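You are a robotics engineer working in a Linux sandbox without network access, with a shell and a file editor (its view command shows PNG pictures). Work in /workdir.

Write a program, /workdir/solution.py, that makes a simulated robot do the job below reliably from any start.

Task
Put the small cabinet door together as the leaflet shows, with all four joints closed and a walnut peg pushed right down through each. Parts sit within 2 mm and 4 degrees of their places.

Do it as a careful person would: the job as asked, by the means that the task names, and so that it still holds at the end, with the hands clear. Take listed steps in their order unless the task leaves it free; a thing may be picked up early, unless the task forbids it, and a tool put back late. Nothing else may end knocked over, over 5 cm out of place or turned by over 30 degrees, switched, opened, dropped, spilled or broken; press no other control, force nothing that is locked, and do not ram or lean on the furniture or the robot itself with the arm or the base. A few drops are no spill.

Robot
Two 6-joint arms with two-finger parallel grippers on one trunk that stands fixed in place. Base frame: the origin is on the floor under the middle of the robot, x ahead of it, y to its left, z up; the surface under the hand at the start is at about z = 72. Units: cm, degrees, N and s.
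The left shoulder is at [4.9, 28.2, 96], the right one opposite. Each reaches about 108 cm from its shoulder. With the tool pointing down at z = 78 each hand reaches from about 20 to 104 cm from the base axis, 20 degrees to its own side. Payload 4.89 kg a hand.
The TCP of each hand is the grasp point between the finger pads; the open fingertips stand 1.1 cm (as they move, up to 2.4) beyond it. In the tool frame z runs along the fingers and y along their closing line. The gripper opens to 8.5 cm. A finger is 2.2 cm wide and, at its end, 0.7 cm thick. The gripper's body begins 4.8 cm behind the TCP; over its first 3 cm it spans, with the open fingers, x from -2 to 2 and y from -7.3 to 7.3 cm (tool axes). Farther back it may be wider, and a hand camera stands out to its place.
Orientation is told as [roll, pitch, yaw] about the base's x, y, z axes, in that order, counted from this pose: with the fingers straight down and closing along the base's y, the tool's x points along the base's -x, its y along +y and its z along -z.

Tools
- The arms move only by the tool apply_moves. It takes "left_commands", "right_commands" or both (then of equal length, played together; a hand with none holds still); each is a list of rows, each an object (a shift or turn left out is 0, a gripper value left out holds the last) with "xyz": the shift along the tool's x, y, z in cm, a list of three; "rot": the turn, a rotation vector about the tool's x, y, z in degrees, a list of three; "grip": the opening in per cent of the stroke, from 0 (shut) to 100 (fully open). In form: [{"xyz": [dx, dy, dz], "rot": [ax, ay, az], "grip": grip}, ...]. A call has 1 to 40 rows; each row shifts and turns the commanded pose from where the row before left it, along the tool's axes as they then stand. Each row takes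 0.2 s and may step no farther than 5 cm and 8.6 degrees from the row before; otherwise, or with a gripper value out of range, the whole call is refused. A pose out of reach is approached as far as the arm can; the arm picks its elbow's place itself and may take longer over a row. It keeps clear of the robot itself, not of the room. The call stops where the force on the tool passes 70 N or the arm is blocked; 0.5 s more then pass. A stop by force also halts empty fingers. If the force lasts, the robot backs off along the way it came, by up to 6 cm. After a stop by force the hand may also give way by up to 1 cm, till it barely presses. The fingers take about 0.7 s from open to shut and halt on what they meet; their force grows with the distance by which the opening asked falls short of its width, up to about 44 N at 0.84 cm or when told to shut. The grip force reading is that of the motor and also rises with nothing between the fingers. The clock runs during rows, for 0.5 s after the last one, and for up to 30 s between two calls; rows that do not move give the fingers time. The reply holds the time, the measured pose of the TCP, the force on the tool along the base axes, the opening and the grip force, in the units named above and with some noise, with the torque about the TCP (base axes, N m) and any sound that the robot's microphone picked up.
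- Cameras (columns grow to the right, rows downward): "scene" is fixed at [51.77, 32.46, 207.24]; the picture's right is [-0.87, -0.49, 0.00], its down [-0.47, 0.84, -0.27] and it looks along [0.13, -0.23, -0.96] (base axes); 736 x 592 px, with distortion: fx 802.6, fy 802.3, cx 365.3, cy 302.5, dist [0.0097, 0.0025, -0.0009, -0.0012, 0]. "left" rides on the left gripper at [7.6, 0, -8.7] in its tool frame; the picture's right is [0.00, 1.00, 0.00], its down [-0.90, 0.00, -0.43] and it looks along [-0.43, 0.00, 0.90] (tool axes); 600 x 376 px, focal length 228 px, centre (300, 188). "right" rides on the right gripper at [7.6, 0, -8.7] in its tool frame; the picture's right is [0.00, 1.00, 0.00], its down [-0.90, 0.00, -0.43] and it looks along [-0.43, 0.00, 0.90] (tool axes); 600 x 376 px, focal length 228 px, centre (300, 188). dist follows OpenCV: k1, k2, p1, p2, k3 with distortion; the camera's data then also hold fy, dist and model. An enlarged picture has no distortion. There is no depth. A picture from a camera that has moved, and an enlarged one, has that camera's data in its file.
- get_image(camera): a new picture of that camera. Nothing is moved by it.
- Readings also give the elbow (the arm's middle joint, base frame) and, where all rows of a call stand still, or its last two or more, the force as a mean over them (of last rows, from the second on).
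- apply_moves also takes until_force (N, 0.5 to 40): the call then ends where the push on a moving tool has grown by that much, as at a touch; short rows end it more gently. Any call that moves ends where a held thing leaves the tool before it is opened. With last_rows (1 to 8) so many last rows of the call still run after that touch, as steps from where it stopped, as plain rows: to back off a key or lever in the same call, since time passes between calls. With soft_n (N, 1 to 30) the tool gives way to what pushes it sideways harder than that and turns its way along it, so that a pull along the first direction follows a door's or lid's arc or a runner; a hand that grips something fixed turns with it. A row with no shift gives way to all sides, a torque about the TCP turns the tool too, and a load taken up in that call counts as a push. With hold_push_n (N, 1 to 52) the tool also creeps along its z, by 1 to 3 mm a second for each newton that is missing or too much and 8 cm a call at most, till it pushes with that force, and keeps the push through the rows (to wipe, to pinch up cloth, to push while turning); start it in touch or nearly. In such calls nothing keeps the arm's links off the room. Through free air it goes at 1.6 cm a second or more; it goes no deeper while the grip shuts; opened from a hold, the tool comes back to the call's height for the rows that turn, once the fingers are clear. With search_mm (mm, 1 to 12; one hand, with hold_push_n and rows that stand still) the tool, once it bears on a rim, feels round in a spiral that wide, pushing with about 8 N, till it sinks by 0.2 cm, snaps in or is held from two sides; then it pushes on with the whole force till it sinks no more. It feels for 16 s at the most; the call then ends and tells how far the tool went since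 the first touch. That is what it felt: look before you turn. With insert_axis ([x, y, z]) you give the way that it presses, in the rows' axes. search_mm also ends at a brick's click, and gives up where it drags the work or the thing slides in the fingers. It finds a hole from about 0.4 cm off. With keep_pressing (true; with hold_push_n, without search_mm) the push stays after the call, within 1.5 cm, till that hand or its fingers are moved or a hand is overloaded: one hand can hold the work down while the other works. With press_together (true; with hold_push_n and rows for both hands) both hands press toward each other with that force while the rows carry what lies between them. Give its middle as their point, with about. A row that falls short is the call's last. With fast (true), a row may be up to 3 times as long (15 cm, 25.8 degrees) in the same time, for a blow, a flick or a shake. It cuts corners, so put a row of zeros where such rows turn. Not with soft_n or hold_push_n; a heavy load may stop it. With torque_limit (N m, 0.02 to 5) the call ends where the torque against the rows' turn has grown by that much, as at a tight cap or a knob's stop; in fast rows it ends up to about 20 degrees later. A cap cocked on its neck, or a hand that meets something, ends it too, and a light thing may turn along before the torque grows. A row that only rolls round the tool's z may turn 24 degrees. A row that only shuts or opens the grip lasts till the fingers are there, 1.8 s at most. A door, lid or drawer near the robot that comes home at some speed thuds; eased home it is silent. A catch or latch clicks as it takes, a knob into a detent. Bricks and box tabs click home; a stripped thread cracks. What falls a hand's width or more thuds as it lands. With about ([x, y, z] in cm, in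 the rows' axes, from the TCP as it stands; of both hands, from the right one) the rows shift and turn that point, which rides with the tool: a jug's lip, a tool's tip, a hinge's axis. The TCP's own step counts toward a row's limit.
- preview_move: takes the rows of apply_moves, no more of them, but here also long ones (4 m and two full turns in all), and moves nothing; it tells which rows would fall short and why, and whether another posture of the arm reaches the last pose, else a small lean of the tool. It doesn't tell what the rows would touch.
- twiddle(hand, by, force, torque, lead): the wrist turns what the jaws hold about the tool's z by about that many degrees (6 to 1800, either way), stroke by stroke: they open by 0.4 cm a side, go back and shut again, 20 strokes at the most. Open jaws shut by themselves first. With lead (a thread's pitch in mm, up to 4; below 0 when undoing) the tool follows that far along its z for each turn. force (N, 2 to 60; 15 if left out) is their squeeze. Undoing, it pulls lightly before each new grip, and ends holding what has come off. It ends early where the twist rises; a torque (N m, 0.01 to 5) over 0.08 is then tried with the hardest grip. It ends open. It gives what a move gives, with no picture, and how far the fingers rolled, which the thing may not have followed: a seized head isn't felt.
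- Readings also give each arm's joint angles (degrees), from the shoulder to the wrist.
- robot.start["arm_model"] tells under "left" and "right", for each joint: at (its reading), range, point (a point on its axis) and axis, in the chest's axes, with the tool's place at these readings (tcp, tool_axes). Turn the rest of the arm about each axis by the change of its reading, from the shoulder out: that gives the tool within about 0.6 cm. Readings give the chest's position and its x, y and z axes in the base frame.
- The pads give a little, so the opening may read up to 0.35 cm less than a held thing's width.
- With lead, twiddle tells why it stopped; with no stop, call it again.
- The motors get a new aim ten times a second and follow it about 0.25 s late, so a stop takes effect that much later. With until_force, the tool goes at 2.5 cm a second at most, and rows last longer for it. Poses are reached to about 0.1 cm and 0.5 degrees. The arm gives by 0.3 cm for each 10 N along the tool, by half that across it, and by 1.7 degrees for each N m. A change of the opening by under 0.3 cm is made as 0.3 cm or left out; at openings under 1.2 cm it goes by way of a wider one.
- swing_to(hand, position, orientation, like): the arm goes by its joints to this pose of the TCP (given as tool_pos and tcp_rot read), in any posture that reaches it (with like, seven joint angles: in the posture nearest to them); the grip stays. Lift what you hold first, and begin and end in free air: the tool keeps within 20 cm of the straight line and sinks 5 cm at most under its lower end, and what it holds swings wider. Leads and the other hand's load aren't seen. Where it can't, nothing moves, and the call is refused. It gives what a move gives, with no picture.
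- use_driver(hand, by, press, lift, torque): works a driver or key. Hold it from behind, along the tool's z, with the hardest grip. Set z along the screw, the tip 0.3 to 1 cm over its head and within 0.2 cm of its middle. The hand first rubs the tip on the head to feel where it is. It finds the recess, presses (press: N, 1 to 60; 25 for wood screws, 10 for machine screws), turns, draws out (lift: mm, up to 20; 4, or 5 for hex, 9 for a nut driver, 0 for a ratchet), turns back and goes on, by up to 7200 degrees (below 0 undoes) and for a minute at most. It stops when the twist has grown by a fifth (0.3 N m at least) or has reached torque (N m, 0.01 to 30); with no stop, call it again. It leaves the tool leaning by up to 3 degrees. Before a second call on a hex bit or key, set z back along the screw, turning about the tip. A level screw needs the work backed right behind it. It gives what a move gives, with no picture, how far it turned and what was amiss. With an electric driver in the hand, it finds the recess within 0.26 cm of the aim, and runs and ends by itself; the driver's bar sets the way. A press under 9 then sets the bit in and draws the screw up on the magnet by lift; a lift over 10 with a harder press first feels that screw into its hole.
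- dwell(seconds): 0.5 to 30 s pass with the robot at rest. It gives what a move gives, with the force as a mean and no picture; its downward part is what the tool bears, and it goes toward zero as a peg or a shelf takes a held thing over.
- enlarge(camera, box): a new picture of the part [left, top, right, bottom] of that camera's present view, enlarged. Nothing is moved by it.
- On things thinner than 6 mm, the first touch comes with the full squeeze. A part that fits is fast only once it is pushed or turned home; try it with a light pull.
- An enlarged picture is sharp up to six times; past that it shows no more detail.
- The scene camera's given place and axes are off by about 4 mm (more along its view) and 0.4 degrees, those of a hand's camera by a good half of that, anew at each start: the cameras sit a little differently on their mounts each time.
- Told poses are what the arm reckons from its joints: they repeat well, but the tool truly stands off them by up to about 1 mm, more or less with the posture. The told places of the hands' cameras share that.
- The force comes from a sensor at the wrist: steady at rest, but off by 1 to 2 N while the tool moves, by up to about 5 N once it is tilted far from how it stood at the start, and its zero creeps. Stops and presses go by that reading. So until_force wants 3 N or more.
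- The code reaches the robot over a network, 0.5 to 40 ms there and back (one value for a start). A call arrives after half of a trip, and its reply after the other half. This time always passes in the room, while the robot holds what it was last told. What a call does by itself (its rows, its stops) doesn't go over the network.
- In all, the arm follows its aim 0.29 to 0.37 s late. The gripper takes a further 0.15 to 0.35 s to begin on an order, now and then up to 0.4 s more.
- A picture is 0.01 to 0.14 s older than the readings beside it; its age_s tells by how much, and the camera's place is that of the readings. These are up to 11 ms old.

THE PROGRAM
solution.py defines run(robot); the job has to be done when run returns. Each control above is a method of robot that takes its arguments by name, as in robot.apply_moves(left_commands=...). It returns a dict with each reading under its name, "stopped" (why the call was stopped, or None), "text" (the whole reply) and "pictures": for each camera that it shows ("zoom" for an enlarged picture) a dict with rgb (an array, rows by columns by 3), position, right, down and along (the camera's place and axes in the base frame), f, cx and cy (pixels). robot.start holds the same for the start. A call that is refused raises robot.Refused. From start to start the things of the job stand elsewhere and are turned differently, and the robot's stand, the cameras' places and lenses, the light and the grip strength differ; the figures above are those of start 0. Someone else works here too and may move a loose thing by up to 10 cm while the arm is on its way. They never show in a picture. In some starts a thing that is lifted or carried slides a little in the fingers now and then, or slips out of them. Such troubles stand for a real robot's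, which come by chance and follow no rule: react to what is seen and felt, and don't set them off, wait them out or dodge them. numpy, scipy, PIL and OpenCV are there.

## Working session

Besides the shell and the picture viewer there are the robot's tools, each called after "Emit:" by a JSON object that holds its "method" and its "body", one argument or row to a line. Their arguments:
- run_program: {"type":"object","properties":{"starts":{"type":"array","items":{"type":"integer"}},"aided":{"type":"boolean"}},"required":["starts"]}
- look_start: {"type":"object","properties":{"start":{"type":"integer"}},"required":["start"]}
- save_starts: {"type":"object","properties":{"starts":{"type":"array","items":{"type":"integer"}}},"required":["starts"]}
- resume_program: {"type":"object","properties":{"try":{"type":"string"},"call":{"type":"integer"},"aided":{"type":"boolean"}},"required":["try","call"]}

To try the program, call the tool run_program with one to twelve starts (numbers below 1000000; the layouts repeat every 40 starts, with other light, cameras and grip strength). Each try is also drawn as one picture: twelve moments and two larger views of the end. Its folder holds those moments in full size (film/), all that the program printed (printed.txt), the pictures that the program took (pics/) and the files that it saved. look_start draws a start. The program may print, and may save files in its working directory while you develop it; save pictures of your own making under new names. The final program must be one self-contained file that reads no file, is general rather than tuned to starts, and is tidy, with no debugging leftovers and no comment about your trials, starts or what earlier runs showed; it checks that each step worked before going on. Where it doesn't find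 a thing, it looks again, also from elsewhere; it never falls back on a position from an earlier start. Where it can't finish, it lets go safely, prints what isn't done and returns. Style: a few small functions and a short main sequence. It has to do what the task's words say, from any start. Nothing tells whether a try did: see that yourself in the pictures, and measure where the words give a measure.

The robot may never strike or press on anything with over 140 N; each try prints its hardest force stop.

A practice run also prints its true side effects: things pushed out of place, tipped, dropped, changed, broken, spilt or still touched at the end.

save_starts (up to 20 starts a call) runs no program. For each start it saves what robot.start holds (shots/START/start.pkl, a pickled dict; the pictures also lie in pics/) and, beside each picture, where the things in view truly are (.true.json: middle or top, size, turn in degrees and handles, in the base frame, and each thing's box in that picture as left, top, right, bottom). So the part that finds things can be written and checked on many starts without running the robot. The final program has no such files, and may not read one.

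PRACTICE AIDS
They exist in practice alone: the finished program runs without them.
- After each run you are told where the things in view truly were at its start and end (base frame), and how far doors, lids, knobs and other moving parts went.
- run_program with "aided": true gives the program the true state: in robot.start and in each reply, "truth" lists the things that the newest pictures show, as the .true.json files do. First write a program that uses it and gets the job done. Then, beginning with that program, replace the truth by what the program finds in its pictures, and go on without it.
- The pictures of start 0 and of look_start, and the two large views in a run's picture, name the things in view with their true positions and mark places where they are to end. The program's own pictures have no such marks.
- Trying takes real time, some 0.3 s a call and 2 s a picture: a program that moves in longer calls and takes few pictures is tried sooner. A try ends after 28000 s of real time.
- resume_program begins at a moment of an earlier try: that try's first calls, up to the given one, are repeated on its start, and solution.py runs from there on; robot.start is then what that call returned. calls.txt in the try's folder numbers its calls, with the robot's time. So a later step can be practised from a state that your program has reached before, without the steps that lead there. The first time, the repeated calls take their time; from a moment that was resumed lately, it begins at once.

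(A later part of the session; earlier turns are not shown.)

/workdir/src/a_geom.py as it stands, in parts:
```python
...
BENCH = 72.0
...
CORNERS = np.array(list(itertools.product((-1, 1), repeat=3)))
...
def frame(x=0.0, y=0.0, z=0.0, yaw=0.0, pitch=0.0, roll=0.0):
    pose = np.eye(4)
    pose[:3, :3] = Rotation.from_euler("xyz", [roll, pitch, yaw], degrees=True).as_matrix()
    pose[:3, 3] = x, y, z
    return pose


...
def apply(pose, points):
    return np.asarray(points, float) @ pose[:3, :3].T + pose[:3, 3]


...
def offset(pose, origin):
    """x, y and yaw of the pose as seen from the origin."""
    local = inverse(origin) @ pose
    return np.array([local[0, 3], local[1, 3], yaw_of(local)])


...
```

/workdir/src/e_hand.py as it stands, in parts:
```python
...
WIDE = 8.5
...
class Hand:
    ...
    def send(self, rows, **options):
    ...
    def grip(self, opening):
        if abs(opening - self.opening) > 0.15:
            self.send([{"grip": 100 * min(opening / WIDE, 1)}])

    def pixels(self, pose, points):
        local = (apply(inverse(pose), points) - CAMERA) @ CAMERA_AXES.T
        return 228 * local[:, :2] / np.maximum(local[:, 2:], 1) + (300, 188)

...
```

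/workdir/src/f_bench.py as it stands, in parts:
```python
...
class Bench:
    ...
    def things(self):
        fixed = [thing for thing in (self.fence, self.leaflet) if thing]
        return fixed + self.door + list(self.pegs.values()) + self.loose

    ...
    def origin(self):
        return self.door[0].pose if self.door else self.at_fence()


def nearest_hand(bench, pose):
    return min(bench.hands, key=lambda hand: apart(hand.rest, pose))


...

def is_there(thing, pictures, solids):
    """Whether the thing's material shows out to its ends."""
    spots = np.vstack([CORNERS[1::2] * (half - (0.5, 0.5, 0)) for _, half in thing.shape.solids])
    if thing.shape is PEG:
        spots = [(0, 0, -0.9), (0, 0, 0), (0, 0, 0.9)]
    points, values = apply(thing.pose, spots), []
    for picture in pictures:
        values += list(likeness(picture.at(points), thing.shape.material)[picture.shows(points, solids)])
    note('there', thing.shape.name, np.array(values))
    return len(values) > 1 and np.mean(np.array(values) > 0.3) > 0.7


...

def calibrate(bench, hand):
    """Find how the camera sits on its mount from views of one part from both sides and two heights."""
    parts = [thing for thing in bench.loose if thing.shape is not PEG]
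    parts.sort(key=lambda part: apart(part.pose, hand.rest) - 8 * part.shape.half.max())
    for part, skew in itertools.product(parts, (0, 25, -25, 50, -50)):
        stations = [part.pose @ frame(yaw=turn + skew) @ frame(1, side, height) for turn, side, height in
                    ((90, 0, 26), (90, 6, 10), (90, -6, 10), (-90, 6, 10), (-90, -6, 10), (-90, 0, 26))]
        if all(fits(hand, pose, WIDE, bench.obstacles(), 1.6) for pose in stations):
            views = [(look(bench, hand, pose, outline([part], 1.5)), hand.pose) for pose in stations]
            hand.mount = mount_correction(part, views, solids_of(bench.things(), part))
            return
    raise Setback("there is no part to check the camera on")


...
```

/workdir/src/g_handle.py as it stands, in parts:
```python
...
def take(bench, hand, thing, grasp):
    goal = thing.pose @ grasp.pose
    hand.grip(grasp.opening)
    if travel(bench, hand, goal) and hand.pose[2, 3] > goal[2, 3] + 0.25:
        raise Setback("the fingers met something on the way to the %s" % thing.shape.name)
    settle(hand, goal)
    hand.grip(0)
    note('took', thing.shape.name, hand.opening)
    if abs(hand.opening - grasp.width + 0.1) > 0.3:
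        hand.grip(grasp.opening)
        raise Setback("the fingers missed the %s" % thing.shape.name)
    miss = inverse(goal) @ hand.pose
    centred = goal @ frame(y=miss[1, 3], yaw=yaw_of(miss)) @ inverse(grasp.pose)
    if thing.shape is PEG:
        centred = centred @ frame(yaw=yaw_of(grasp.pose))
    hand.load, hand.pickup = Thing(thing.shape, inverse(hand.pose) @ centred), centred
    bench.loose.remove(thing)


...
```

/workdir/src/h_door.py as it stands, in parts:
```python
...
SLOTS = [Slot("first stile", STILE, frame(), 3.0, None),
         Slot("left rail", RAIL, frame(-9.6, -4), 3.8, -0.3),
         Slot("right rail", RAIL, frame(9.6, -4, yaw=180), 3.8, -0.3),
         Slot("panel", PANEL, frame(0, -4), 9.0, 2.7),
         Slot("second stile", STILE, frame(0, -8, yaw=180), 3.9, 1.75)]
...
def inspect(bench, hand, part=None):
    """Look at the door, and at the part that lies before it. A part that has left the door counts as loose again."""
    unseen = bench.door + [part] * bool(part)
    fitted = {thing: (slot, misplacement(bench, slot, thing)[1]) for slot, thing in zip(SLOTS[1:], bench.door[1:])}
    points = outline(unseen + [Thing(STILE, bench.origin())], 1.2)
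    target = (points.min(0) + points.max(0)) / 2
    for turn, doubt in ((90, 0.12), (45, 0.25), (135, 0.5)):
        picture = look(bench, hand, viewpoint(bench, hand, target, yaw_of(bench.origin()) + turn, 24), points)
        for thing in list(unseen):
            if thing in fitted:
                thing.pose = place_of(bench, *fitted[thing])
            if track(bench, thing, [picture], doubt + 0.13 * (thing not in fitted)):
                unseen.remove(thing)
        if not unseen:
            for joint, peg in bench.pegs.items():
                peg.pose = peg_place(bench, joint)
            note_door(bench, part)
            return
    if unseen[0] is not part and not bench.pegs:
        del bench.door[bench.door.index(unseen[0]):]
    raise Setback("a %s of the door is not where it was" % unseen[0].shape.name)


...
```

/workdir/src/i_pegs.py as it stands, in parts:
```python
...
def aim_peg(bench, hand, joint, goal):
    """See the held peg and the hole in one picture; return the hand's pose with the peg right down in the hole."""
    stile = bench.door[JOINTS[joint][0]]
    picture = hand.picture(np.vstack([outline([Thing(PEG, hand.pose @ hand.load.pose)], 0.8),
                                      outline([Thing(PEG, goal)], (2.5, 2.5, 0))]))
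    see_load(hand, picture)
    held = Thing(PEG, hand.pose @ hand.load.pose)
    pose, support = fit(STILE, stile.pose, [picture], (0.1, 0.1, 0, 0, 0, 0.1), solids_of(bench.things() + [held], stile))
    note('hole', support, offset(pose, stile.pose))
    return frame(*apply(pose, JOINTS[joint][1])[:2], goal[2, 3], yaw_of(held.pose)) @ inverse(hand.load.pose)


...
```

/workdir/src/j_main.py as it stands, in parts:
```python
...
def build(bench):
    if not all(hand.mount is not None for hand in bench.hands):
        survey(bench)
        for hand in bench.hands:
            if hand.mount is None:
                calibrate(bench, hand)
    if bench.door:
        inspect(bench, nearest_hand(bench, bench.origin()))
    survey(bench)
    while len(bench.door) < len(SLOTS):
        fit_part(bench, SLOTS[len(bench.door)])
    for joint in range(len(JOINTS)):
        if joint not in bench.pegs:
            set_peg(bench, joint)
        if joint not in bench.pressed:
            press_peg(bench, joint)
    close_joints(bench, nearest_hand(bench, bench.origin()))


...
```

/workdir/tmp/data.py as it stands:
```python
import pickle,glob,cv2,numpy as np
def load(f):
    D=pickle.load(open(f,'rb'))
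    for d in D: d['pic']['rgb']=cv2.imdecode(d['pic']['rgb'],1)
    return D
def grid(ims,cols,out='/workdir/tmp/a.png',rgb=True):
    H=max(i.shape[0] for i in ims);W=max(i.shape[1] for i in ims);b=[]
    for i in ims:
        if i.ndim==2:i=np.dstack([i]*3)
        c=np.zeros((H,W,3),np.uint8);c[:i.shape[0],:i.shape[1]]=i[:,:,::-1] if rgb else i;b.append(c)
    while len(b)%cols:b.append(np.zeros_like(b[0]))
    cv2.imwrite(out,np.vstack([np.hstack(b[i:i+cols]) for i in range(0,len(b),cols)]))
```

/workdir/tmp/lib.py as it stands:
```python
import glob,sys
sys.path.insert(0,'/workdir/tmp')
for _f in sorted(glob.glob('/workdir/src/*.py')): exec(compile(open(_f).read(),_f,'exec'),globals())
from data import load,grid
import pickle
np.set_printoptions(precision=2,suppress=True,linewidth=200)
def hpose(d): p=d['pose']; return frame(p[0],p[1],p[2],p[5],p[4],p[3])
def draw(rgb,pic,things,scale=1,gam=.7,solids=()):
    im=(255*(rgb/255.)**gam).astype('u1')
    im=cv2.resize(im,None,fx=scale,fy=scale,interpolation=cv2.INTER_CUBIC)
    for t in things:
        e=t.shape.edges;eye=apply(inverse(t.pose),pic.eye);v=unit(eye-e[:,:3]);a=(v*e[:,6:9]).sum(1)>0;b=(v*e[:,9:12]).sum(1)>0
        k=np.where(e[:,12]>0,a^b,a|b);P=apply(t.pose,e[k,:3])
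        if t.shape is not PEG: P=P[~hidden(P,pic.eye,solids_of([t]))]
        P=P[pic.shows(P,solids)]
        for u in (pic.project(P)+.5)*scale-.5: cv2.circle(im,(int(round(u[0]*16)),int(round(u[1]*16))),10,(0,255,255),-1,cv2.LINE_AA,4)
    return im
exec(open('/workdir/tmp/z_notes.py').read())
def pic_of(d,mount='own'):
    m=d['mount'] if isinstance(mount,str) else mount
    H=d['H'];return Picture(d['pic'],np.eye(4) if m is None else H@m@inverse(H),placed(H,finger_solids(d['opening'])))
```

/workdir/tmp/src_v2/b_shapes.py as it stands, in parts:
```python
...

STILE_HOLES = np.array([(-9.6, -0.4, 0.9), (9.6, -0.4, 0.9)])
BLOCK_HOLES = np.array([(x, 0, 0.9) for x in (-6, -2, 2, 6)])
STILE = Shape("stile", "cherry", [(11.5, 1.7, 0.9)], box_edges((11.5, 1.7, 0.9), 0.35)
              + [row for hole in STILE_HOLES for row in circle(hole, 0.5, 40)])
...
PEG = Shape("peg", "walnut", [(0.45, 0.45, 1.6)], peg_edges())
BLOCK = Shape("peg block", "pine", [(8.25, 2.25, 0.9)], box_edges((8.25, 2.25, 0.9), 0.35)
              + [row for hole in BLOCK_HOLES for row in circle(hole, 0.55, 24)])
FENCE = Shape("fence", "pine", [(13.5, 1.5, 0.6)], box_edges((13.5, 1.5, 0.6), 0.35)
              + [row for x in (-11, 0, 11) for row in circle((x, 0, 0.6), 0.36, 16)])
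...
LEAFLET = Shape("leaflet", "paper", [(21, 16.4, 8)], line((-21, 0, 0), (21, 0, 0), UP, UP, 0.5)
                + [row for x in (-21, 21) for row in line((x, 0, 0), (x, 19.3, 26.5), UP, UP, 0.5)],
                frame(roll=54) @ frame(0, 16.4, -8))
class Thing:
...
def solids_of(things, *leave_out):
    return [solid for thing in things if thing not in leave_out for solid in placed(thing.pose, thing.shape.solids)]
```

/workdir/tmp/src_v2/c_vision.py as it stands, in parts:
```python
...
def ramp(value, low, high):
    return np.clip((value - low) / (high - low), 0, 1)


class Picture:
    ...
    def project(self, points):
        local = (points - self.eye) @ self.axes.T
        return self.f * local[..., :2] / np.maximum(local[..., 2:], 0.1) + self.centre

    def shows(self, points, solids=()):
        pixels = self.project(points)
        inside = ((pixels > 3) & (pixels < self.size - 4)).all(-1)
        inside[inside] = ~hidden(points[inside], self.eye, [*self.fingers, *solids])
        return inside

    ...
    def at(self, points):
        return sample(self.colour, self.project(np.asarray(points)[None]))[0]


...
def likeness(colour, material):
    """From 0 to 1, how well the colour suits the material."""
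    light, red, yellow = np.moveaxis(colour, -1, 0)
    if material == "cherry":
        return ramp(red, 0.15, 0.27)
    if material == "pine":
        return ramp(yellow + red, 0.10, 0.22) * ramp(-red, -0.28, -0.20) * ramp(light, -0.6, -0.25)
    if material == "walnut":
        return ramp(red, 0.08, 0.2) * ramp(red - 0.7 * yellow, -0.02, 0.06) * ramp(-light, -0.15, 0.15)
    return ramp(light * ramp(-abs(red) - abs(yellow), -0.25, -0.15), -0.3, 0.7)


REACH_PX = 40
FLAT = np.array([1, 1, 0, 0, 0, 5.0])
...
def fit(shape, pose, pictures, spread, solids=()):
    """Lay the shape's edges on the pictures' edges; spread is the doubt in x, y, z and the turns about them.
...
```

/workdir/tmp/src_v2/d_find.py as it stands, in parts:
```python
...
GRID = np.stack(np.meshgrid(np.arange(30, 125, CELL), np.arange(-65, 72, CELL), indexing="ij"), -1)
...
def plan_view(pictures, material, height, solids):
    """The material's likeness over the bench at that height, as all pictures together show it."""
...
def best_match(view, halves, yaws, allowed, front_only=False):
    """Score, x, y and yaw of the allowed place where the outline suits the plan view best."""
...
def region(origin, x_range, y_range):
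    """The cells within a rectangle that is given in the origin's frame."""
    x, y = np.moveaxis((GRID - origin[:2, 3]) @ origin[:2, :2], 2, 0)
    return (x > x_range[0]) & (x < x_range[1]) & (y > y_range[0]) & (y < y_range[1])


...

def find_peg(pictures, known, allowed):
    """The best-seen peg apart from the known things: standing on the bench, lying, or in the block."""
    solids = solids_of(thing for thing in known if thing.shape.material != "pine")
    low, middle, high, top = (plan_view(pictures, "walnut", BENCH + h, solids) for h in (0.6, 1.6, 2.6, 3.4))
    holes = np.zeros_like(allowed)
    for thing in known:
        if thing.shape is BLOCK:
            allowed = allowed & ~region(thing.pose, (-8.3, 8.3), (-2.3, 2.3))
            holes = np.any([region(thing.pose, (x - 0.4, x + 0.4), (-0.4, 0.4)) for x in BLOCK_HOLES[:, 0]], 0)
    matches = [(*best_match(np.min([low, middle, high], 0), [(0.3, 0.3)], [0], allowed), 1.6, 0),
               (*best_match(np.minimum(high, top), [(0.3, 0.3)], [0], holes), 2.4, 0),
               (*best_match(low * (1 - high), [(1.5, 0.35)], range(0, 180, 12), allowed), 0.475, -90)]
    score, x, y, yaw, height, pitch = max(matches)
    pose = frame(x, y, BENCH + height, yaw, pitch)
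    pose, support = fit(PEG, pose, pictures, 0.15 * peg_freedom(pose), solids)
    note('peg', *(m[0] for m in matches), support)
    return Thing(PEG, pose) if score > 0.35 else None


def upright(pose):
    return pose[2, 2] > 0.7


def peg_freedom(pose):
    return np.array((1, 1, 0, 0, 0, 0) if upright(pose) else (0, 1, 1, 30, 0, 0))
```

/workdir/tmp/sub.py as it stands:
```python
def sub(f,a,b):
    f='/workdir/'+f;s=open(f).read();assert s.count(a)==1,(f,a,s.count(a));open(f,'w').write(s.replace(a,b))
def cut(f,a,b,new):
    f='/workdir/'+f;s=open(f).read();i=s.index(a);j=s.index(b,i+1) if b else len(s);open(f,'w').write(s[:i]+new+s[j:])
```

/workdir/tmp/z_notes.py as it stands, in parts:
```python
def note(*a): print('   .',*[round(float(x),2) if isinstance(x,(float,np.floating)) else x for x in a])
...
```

View /workdir/tmp/a.png

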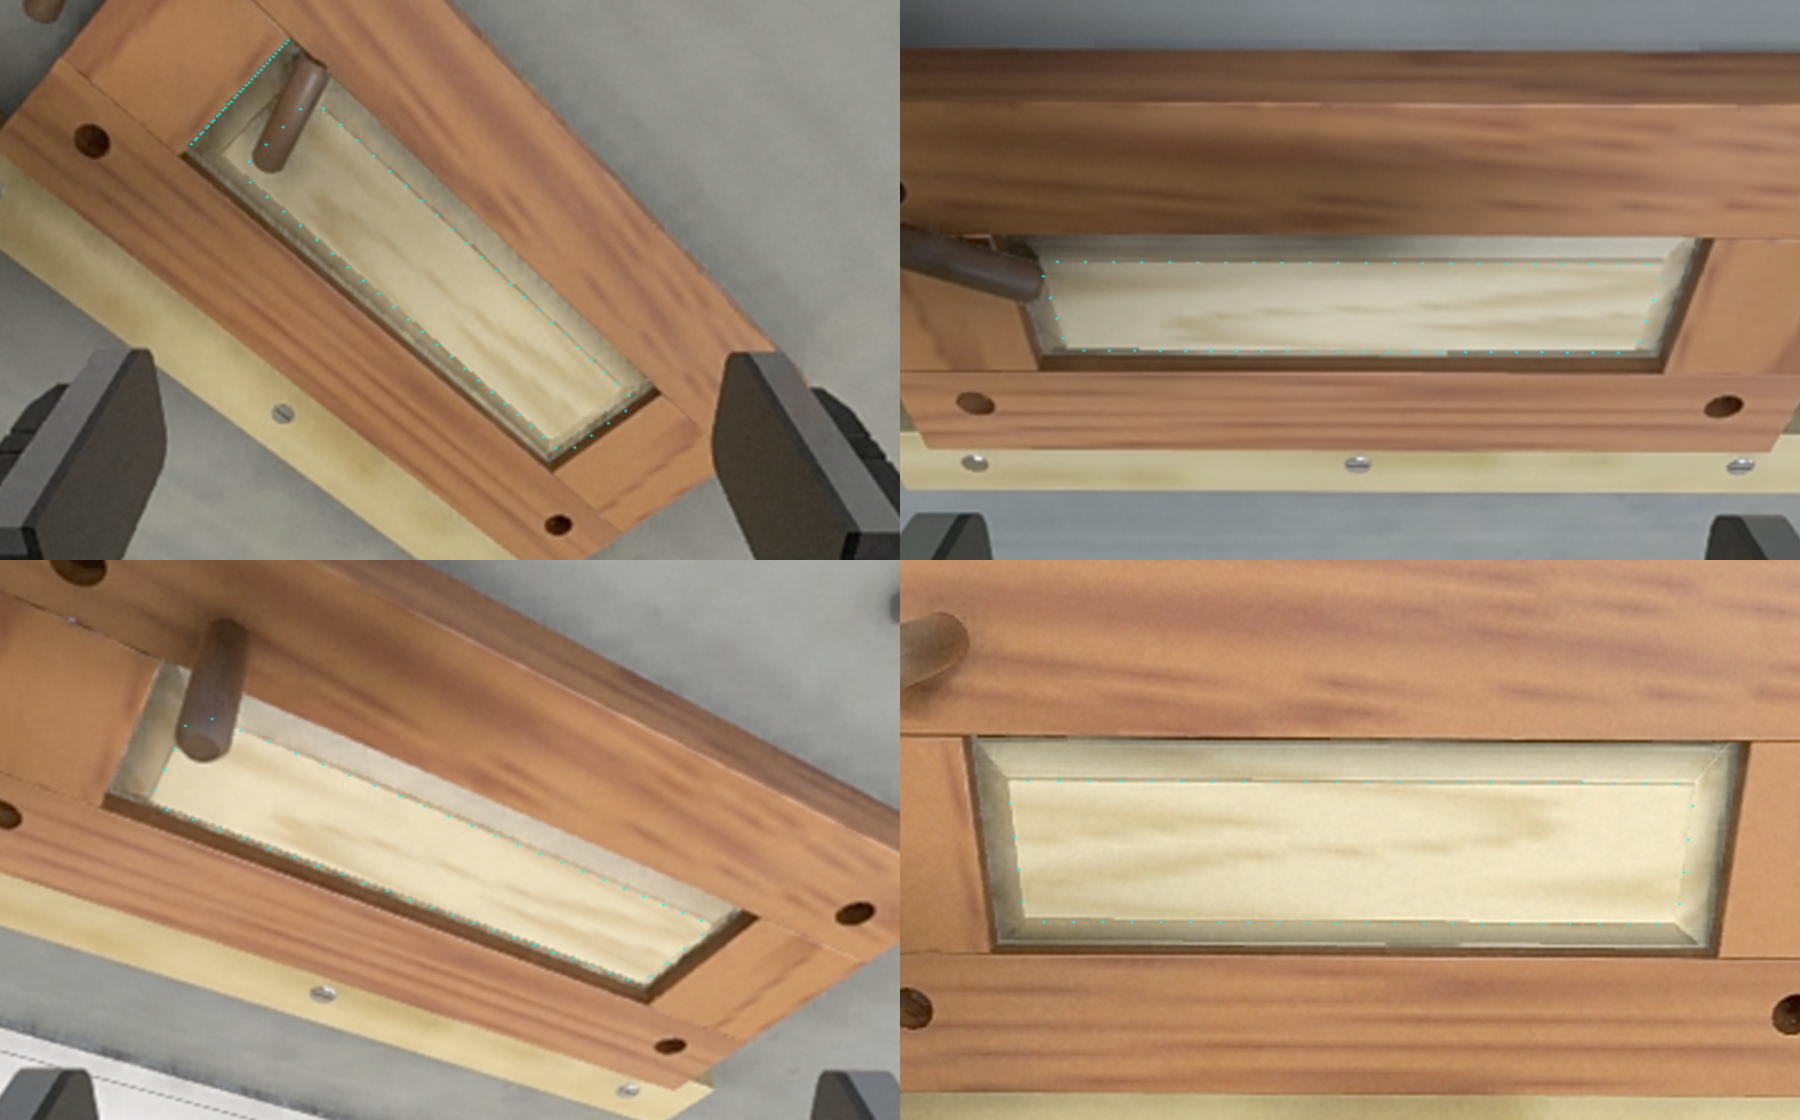

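```bash
cd /workdir; cat > tmp/e.py <<'E'
from sub import *
# presence check
cut('src/f_bench.py','def is_there','def calibrate','''def presence(thing, pictures, solids):
    """At what share of its visible corners the thing's material shows."""
    spots = np.vstack([CORNERS[1::2] * (half - (0.5, 0.5, 0)) for _, half in thing.shape.solids])
    if thing.shape is PEG:
        spots = [(0, 0, -0.9), (0, 0, 0), (0, 0, 0.9)]
    points, values = apply(thing.pose, spots), []
    for picture in pictures:
        visible = picture.shows(points, [(pose, half + 0.2) for pose, half in solids])
        values += list(likeness(picture.at(points), thing.shape.material)[visible] > 0.3)
    note('there', thing.shape.name, np.array(values))
    return np.mean(values) if len(values) > 1 else 0.0


def track(bench, thing, pictures, doubt):
    """Bring the thing's pose up to date. Returns whether it is about where it was thought to be."""
    solids = solids_of(bench.things(), thing)
    freedom = peg_freedom(thing.pose) if thing.shape is PEG else FLAT * (1, 1, 1, 1, 1, 6 / thing.shape.half.max())
    pose, support = fit(thing.shape, thing.pose, pictures, doubt * freedom, solids)
    note('track', thing.shape.name, support, offset(pose, thing.pose))
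    needed = 0.45 if thing in bench.door[1:] else 0.7
    if support < 0.4 or presence(Thing(thing.shape, pose), pictures, solids) < needed:
        return False
    thing.pose = pose
    return True


''')
sub('src/h_door.py','((90, 0.12), (45, 0.25), (135, 0.5))','((90, 0.25), (45, 0.4), (135, 0.6))')
sub('src/h_door.py','doubt + 0.13 * (thing not in fitted)','0.12 if thing in fitted else doubt')
sub('src/h_door.py','''    if unseen[0] is not part and not bench.pegs:
        del bench.door[bench.door.index(unseen[0]):]
''','''    while bench.door and bench.door[-1] in unseen and not bench.pegs:
        bench.door.pop()
''')
sub('src/j_main.py','''    if bench.door:
        inspect(bench, nearest_hand(bench, bench.origin()))
''','''    if bench.door:
        with contextlib.suppress(Setback):
            inspect(bench, nearest_hand(bench, bench.origin()))
''')
sub('src/i_pegs.py','(0.1, 0.1, 0, 0, 0, 0.1)','(0.17, 0.17, 0, 0, 0, 0.1)')
# gentle closing
sub('src/e_hand.py','''    def pixels''','''    def squeeze(self, width):
        """Close gently on a thing of that width. A stop halts the fingers as well, so they are told once more."""
        rows = [{"grip": 100 * opening / WIDE} for opening in (width + 0.4, width - 0.15) if opening > 1.2]
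        if self.send(rows + [{"grip": 0}]):
            self.send([{"grip": 0}])

    def pixels''')
sub('src/g_handle.py','''    hand.grip(0)
    note('took\'''','''    hand.squeeze(grasp.width)
    note('took\'''')
# pegs on top of things
sub('src/c_vision.py','''    if material == "walnut":
        return ramp(red, 0.08, 0.2) * ramp(red - 0.7 * yellow, -0.02, 0.06) * ramp(-light, -0.15, 0.15)
''','''    if material == "walnut":
        return ramp(red, 0.08, 0.2) * ramp(red - 0.7 * yellow, -0.02, 0.06) * ramp(-light, -0.15, 0.15)
    if material == "walnut, not cherry":
        return likeness(colour, "walnut") * ramp(-red, -0.42, -0.35)
''')
cut('src/d_find.py','def find_peg','def upright','''def ground(known):
    """Cell by cell, the height above the bench of the things' tops, and of the middle of a peg in one of their holes."""
    tops, holes = np.zeros((2, *GRID.shape[:2]))
    for thing in known:
        if thing.shape not in (PEG, LEAFLET):
            x, y, _ = thing.shape.solids[0][1]
            tops[region(thing.pose, (-x, x), (-y, y))] = 2 * thing.shape.half[2]
        for x, y, _ in {BLOCK: BLOCK_HOLES, STILE: STILE_HOLES}.get(thing.shape, ()):
            holes[region(thing.pose, (x - 0.4, x + 0.4), (y - 0.4, y + 0.4))] = 2.4 if thing.shape is BLOCK else 1.9
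    return tops, holes


def find_peg(pictures, known, allowed):
    """The best-seen peg apart from the known things: standing or lying, on the bench or on them, or in a hole."""
    tops, holes = ground(known)
    matches = []
    for level, material, hiding in ((0, "walnut", ("walnut", "cherry", "paper")), (1.8, "walnut, not cherry", ("walnut",))):
        solids = solids_of(thing for thing in known if thing.shape.material in hiding)
        low, middle, high = (plan_view(pictures, material, BENCH + level + h, solids) for h in (0.55, 1.4, 2.6))
        cells = allowed & ((tops > 0) == (level > 0))
        matches += [(*best_match(np.min([low, middle, high], 0), [(0.3, 0.3)], [0], cells), 0, tops + 1.6),
                    (*best_match(low * (1 - high), [(1.5, 0.35)], range(0, 180, 12), cells), -90, tops + PEG_RADIUS)]
    matches += [(*best_match(np.minimum(low, middle), [(0.3, 0.3)], [0], holes > 0), 0, holes)]
    score, x, y, yaw, pitch, heights = max(matches, key=lambda match: match[0])
    pose = frame(x, y, BENCH + heights[(GRID == (x, y)).all(2)][0], yaw, pitch)
    pose, support = fit(PEG, pose, pictures, 0.15 * peg_freedom(pose), solids_of(known))
    note('peg', *(m[0] for m in matches), support)
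    return Thing(PEG, pose) if score > 0.35 else None


''')
sub('src/b_shapes.py','STILE_HOLES = ','PEG_RADIUS = 0.475\nSTILE_HOLES = ')
E
python3 tmp/e.py; cat > tmp/t24.py <<'E'
from lib import *
import io,time
class R: pass
for r in sys.argv[1:]:
    D=load(f'runs/{r}/data.pkl');S=pickle.load(open(f'runs/{r}/state.pkl','rb'))
    i,j=(int([l for l in open(f'runs/{r}/log.txt') if k in l][0].split()[-1]) for k in('The first of','The second'))
    T={tuple(o['centre']):o for d in D[i:] for o in d['truth'] if 'walnut' in o['name']}
    for P in (D[i:j],D[i:]):
        P=[pic_of(d) for d in P]
        known=[Thing(FENCE,S['fence']),Thing(LEAFLET,S['leaflet'])]+[Thing(s.shape,p) for s,p in zip(SLOTS,S['door'])]+[Thing(BLOCK,p) for n,p in S['loose'] if 'block' in n]
        print(r,len(P));t=time.time()
        for k in range(5):
            o=io.StringIO()
            with contextlib.redirect_stdout(o): p=find_peg(P,known,region(S['fence'],(-59,59),(-34,34)))
            if p is None: print(o.getvalue().rstrip(),'none');break
            known.append(p);q=min(T.values(),key=lambda q:np.linalg.norm(q['centre']-p.pose[:3,3]))
            print(o.getvalue().rstrip(),p.pose[:3,3]-q['centre'],q['centre'][2])
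        print('   ',round(time.time()-t,1),'s')
E
OMP_NUM_THREADS=1 python3 tmp/t24.py 020_start{10,11,14,17,18,20,22}
```

```text
020_start10 10
   . peg 0.43 0.81 0.36 0.79 0.02 0.86 [-0.14  0.14 -0.03] 72.5
   . peg 0.43 0.55 0.36 0.79 0.02 0.89 [-0.06  0.07 -0.02] 74.3
   . peg 0.43 0.55 0.16 0.24 0.02 0.86 [-0.1   0.05 -0.03] 72.5
   . peg 0.3 0.21 0.16 0.24 0.02 0.45 none
    5.7 s
020_start10 22
   . peg 0.31 0.69 0.27 0.64 0.01 0.88 [-0.12  0.05 -0.03] 72.5
   . peg 0.31 0.68 0.27 0.64 0.01 0.86 [-0.14  0.12 -0.03] 72.5
   . peg 0.31 0.2 0.27 0.64 0.01 0.89 [-0.08  0.03 -0.02] 74.3
   . peg 0.31 0.2 0.09 0.19 0.01 0.43 none
    10.1 s
020_start11 10
   . peg 0.29 0.81 0.21 0.24 0.13 0.81 [ 0.27  0.05 -0.03] 72.5
   . peg 0.29 0.69 0.21 0.24 0.13 0.87 [-0.03 -0.17 -0.03] 72.5
   . peg 0.29 0.66 0.21 0.24 0.13 0.74 [ 0.13  0.09 -0.03] 72.5
   . peg 0.04 0.32 0.21 0.24 0.13 0.5 none
    4.8 s
020_start11 22
   . peg 0.32 0.8 0.19 0.19 0.06 0.77 [ 0.13  0.09 -0.03] 72.5
   . peg 0.32 0.76 0.19 0.19 0.06 0.77 [ 0.25  0.03 -0.03] 72.5
   . peg 0.32 0.65 0.19 0.19 0.06 0.83 [-0.03 -0.14 -0.03] 72.5
   . peg 0.02 0.19 0.19 0.19 0.06 0.64 none
    9.0 s
020_start14 10
   . peg 0.31 0.74 0.19 0.73 0.0 0.89 [-0.22  0.05 -0.03] 72.5
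   . peg 0.28 0.73 0.19 0.73 0.0 0.79 [-0.21  0.05 -0.02] 74.3
   . peg 0.28 0.73 0.11 0.23 0.0 0.93 [-0.15  0.03 -0.03] 72.5
   . peg 0.28 0.72 0.11 0.23 0.0 0.89 [-0.08  0.09 -0.03] 72.5
   . peg 0.01 0.12 0.11 0.23 0.0 0.51 none
    6.2 s
020_start14 22
   . peg 0.3 0.81 0.27 0.64 0.0 0.88 [-0.23  0.05 -0.03] 72.5
   . peg 0.3 0.71 0.27 0.64 0.0 0.93 [-0.16  0.04 -0.03] 72.5
   . peg 0.3 0.67 0.27 0.64 0.0 0.91 [-0.07  0.08 -0.03] 72.5
   . peg 0.01 0.12 0.27 0.64 0.0 0.77 [-0.2   0.05 -0.02] 74.3
   . peg 0.01 0.12 0.08 0.19 0.0 0.59 none
    12.0 s
020_start17 10
   . peg 0.29 0.73 0.28 0.3 0.02 0.89 [-0.04  0.1  -0.03] 72.5
   . peg 0.29 0.7 0.28 0.3 0.02 0.86 [-0.06  0.11 -0.03] 72.5
   . peg 0.22 0.67 0.28 0.3 0.02 0.89 [-0.12  0.05 -0.03] 72.5
   . peg 0.01 0.06 0.28 0.3 0.02 0.41 none
    5.1 s
020_start17 22
   . peg 0.27 0.78 0.26 0.27 0.02 0.87 [-0.06  0.07 -0.03] 72.5
   . peg 0.27 0.75 0.26 0.27 0.02 0.87 [-0.06  0.09 -0.03] 72.5
   . peg 0.27 0.64 0.26 0.27 0.02 0.89 [-0.14  0.03 -0.03] 72.5
   . peg 0.01 0.05 0.26 0.27 0.02 0.38 none
    8.9 s
020_start18 10
   . peg 0.66 0.51 0.35 0.56 0.33 0.63 [-0.03 -0.13  0.  ] 73.6
   . peg 0.42 0.51 0.35 0.56 0.33 0.81 [ 0.02 -0.15 -0.02] 74.3
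   . peg 0.42 0.51 0.35 0.39 0.33 0.8 [ 0.07 -0.08 -0.03] 72.5
   . peg 0.37 0.29 0.34 0.39 0.33 0.68 [ 0.11 -0.08 -0.02] 74.3
   . peg 0.15 0.18 0.15 0.24 0.01 0.53 none
    5.9 s
020_start18 22
   . peg 0.71 0.47 0.31 0.52 0.43 0.69 [ 0.01 -0.11  0.  ] 73.6
   . peg 0.48 0.47 0.31 0.52 0.43 0.75 [ 0.02 -0.13 -0.02] 74.3
   . peg 0.48 0.47 0.31 0.36 0.43 0.5 [-0.78  0.6   1.1 ] 72.5
   . peg 0.5 0.35 0.31 0.36 0.43 0.48 [-0.35 -1.06 -0.7 ] 74.3
   . peg 0.47 0.35 0.46 0.3 0.41 0.38 [0.07 0.01 1.1 ] 72.5
    11.3 s
020_start20 10
   . peg 0.37 0.7 0.36 0.59 0.01 0.93 [-0.04 -0.08 -0.03] 72.5
   . peg 0.35 0.61 0.36 0.59 0.01 0.94 [-0.02 -0.06 -0.03] 72.5
   . peg 0.37 0.6 0.36 0.59 0.01 0.91 [-0.05 -0.14 -0.03] 72.5
   . peg 0.03 0.22 0.36 0.59 0.01 0.8 [ 0.04 -0.06 -0.02] 74.3
   . peg 0.03 0.22 0.1 0.22 0.01 0.81 none
    5.9 s
020_start20 22
   . peg 0.42 0.79 0.29 0.54 0.01 0.93 [-0.03 -0.09 -0.03] 72.5
   . peg 0.42 0.63 0.29 0.54 0.01 0.89 [-0.01 -0.1  -0.03] 72.5
   . peg 0.33 0.69 0.29 0.54 0.01 0.9 [ 0.01 -0.03 -0.03] 72.5
   . peg 0.01 0.09 0.29 0.54 0.01 0.76 [ 0.07 -0.04 -0.02] 74.3
   . peg 0.01 0.09 0.06 0.21 0.02 0.51 none
    10.9 s
020_start22 10
   . peg 0.76 0.68 0.25 0.45 0.04 0.83 [-0.03 -0.03  0.  ] 73.6
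   . peg 0.45 0.68 0.25 0.45 0.04 0.92 [ 0.01 -0.03 -0.03] 72.5
   . peg 0.5 0.53 0.25 0.45 0.04 0.92 [-0.06 -0.08 -0.03] 72.5
   . peg 0.07 0.22 0.25 0.45 0.04 0.71 [-0.09 -0.11 -0.02] 74.3
   . peg 0.07 0.22 0.18 0.28 0.17 0.69 none
    5.8 s
020_start22 22
   . peg 0.79 0.65 0.29 0.4 0.03 0.82 [-0.03 -0.03  0.  ] 73.6
   . peg 0.34 0.65 0.29 0.4 0.03 0.89 [ 0.04 -0.   -0.03] 72.5
   . peg 0.41 0.56 0.29 0.4 0.03 0.89 [-0.   -0.04 -0.03] 72.5
   . peg 0.03 0.13 0.29 0.4 0.03 0.76 [-0.04 -0.08 -0.02] 74.3
   . peg 0.03 0.13 0.2 0.2 0.05 0.52 none
    10.4 s
```

```bash
cd /workdir; cat > tmp/t25.py <<'E'
from lib import *
ims=[]
for r,c in (('020_start11',(75.5,-13,75)),('020_start17',(80.9,8.6,75)),('020_start18',(73,4,74)),('020_start10',(74.5,-24.7,72.5))):
    D=load(f'runs/{r}/data.pkl')
    i,j=(int([l for l in open(f'runs/{r}/log.txt') if k in l][0].split()[-1]) for k in('The first of','The second'))
    a=[];b=[]
    for d in D[i:]:
        p=pic_of(d)
        if not p.shows(np.array([c],float))[0]: continue
        u=p.project(np.array([c],float))[0]
        f=lambda im:cv2.resize(cv2.getRectSubPix(im,(75,60),(float(u[0]),float(u[1]))),None,fx=2.4,fy=2.4,interpolation=cv2.INTER_CUBIC)
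        a.append(f((255*(d['pic']['rgb']/255.)**.7).astype('u1')));b.append(f(np.uint8(255*np.dstack([likeness(p.colour,'walnut, not cherry')]*3))))
    z=np.zeros_like(a[0]);ims+=(a+[z]*10)[:10]+(b+[z]*10)[:10]
grid(ims,10)
E
python3 tmp/t25.py
```

```text
(no output)
```

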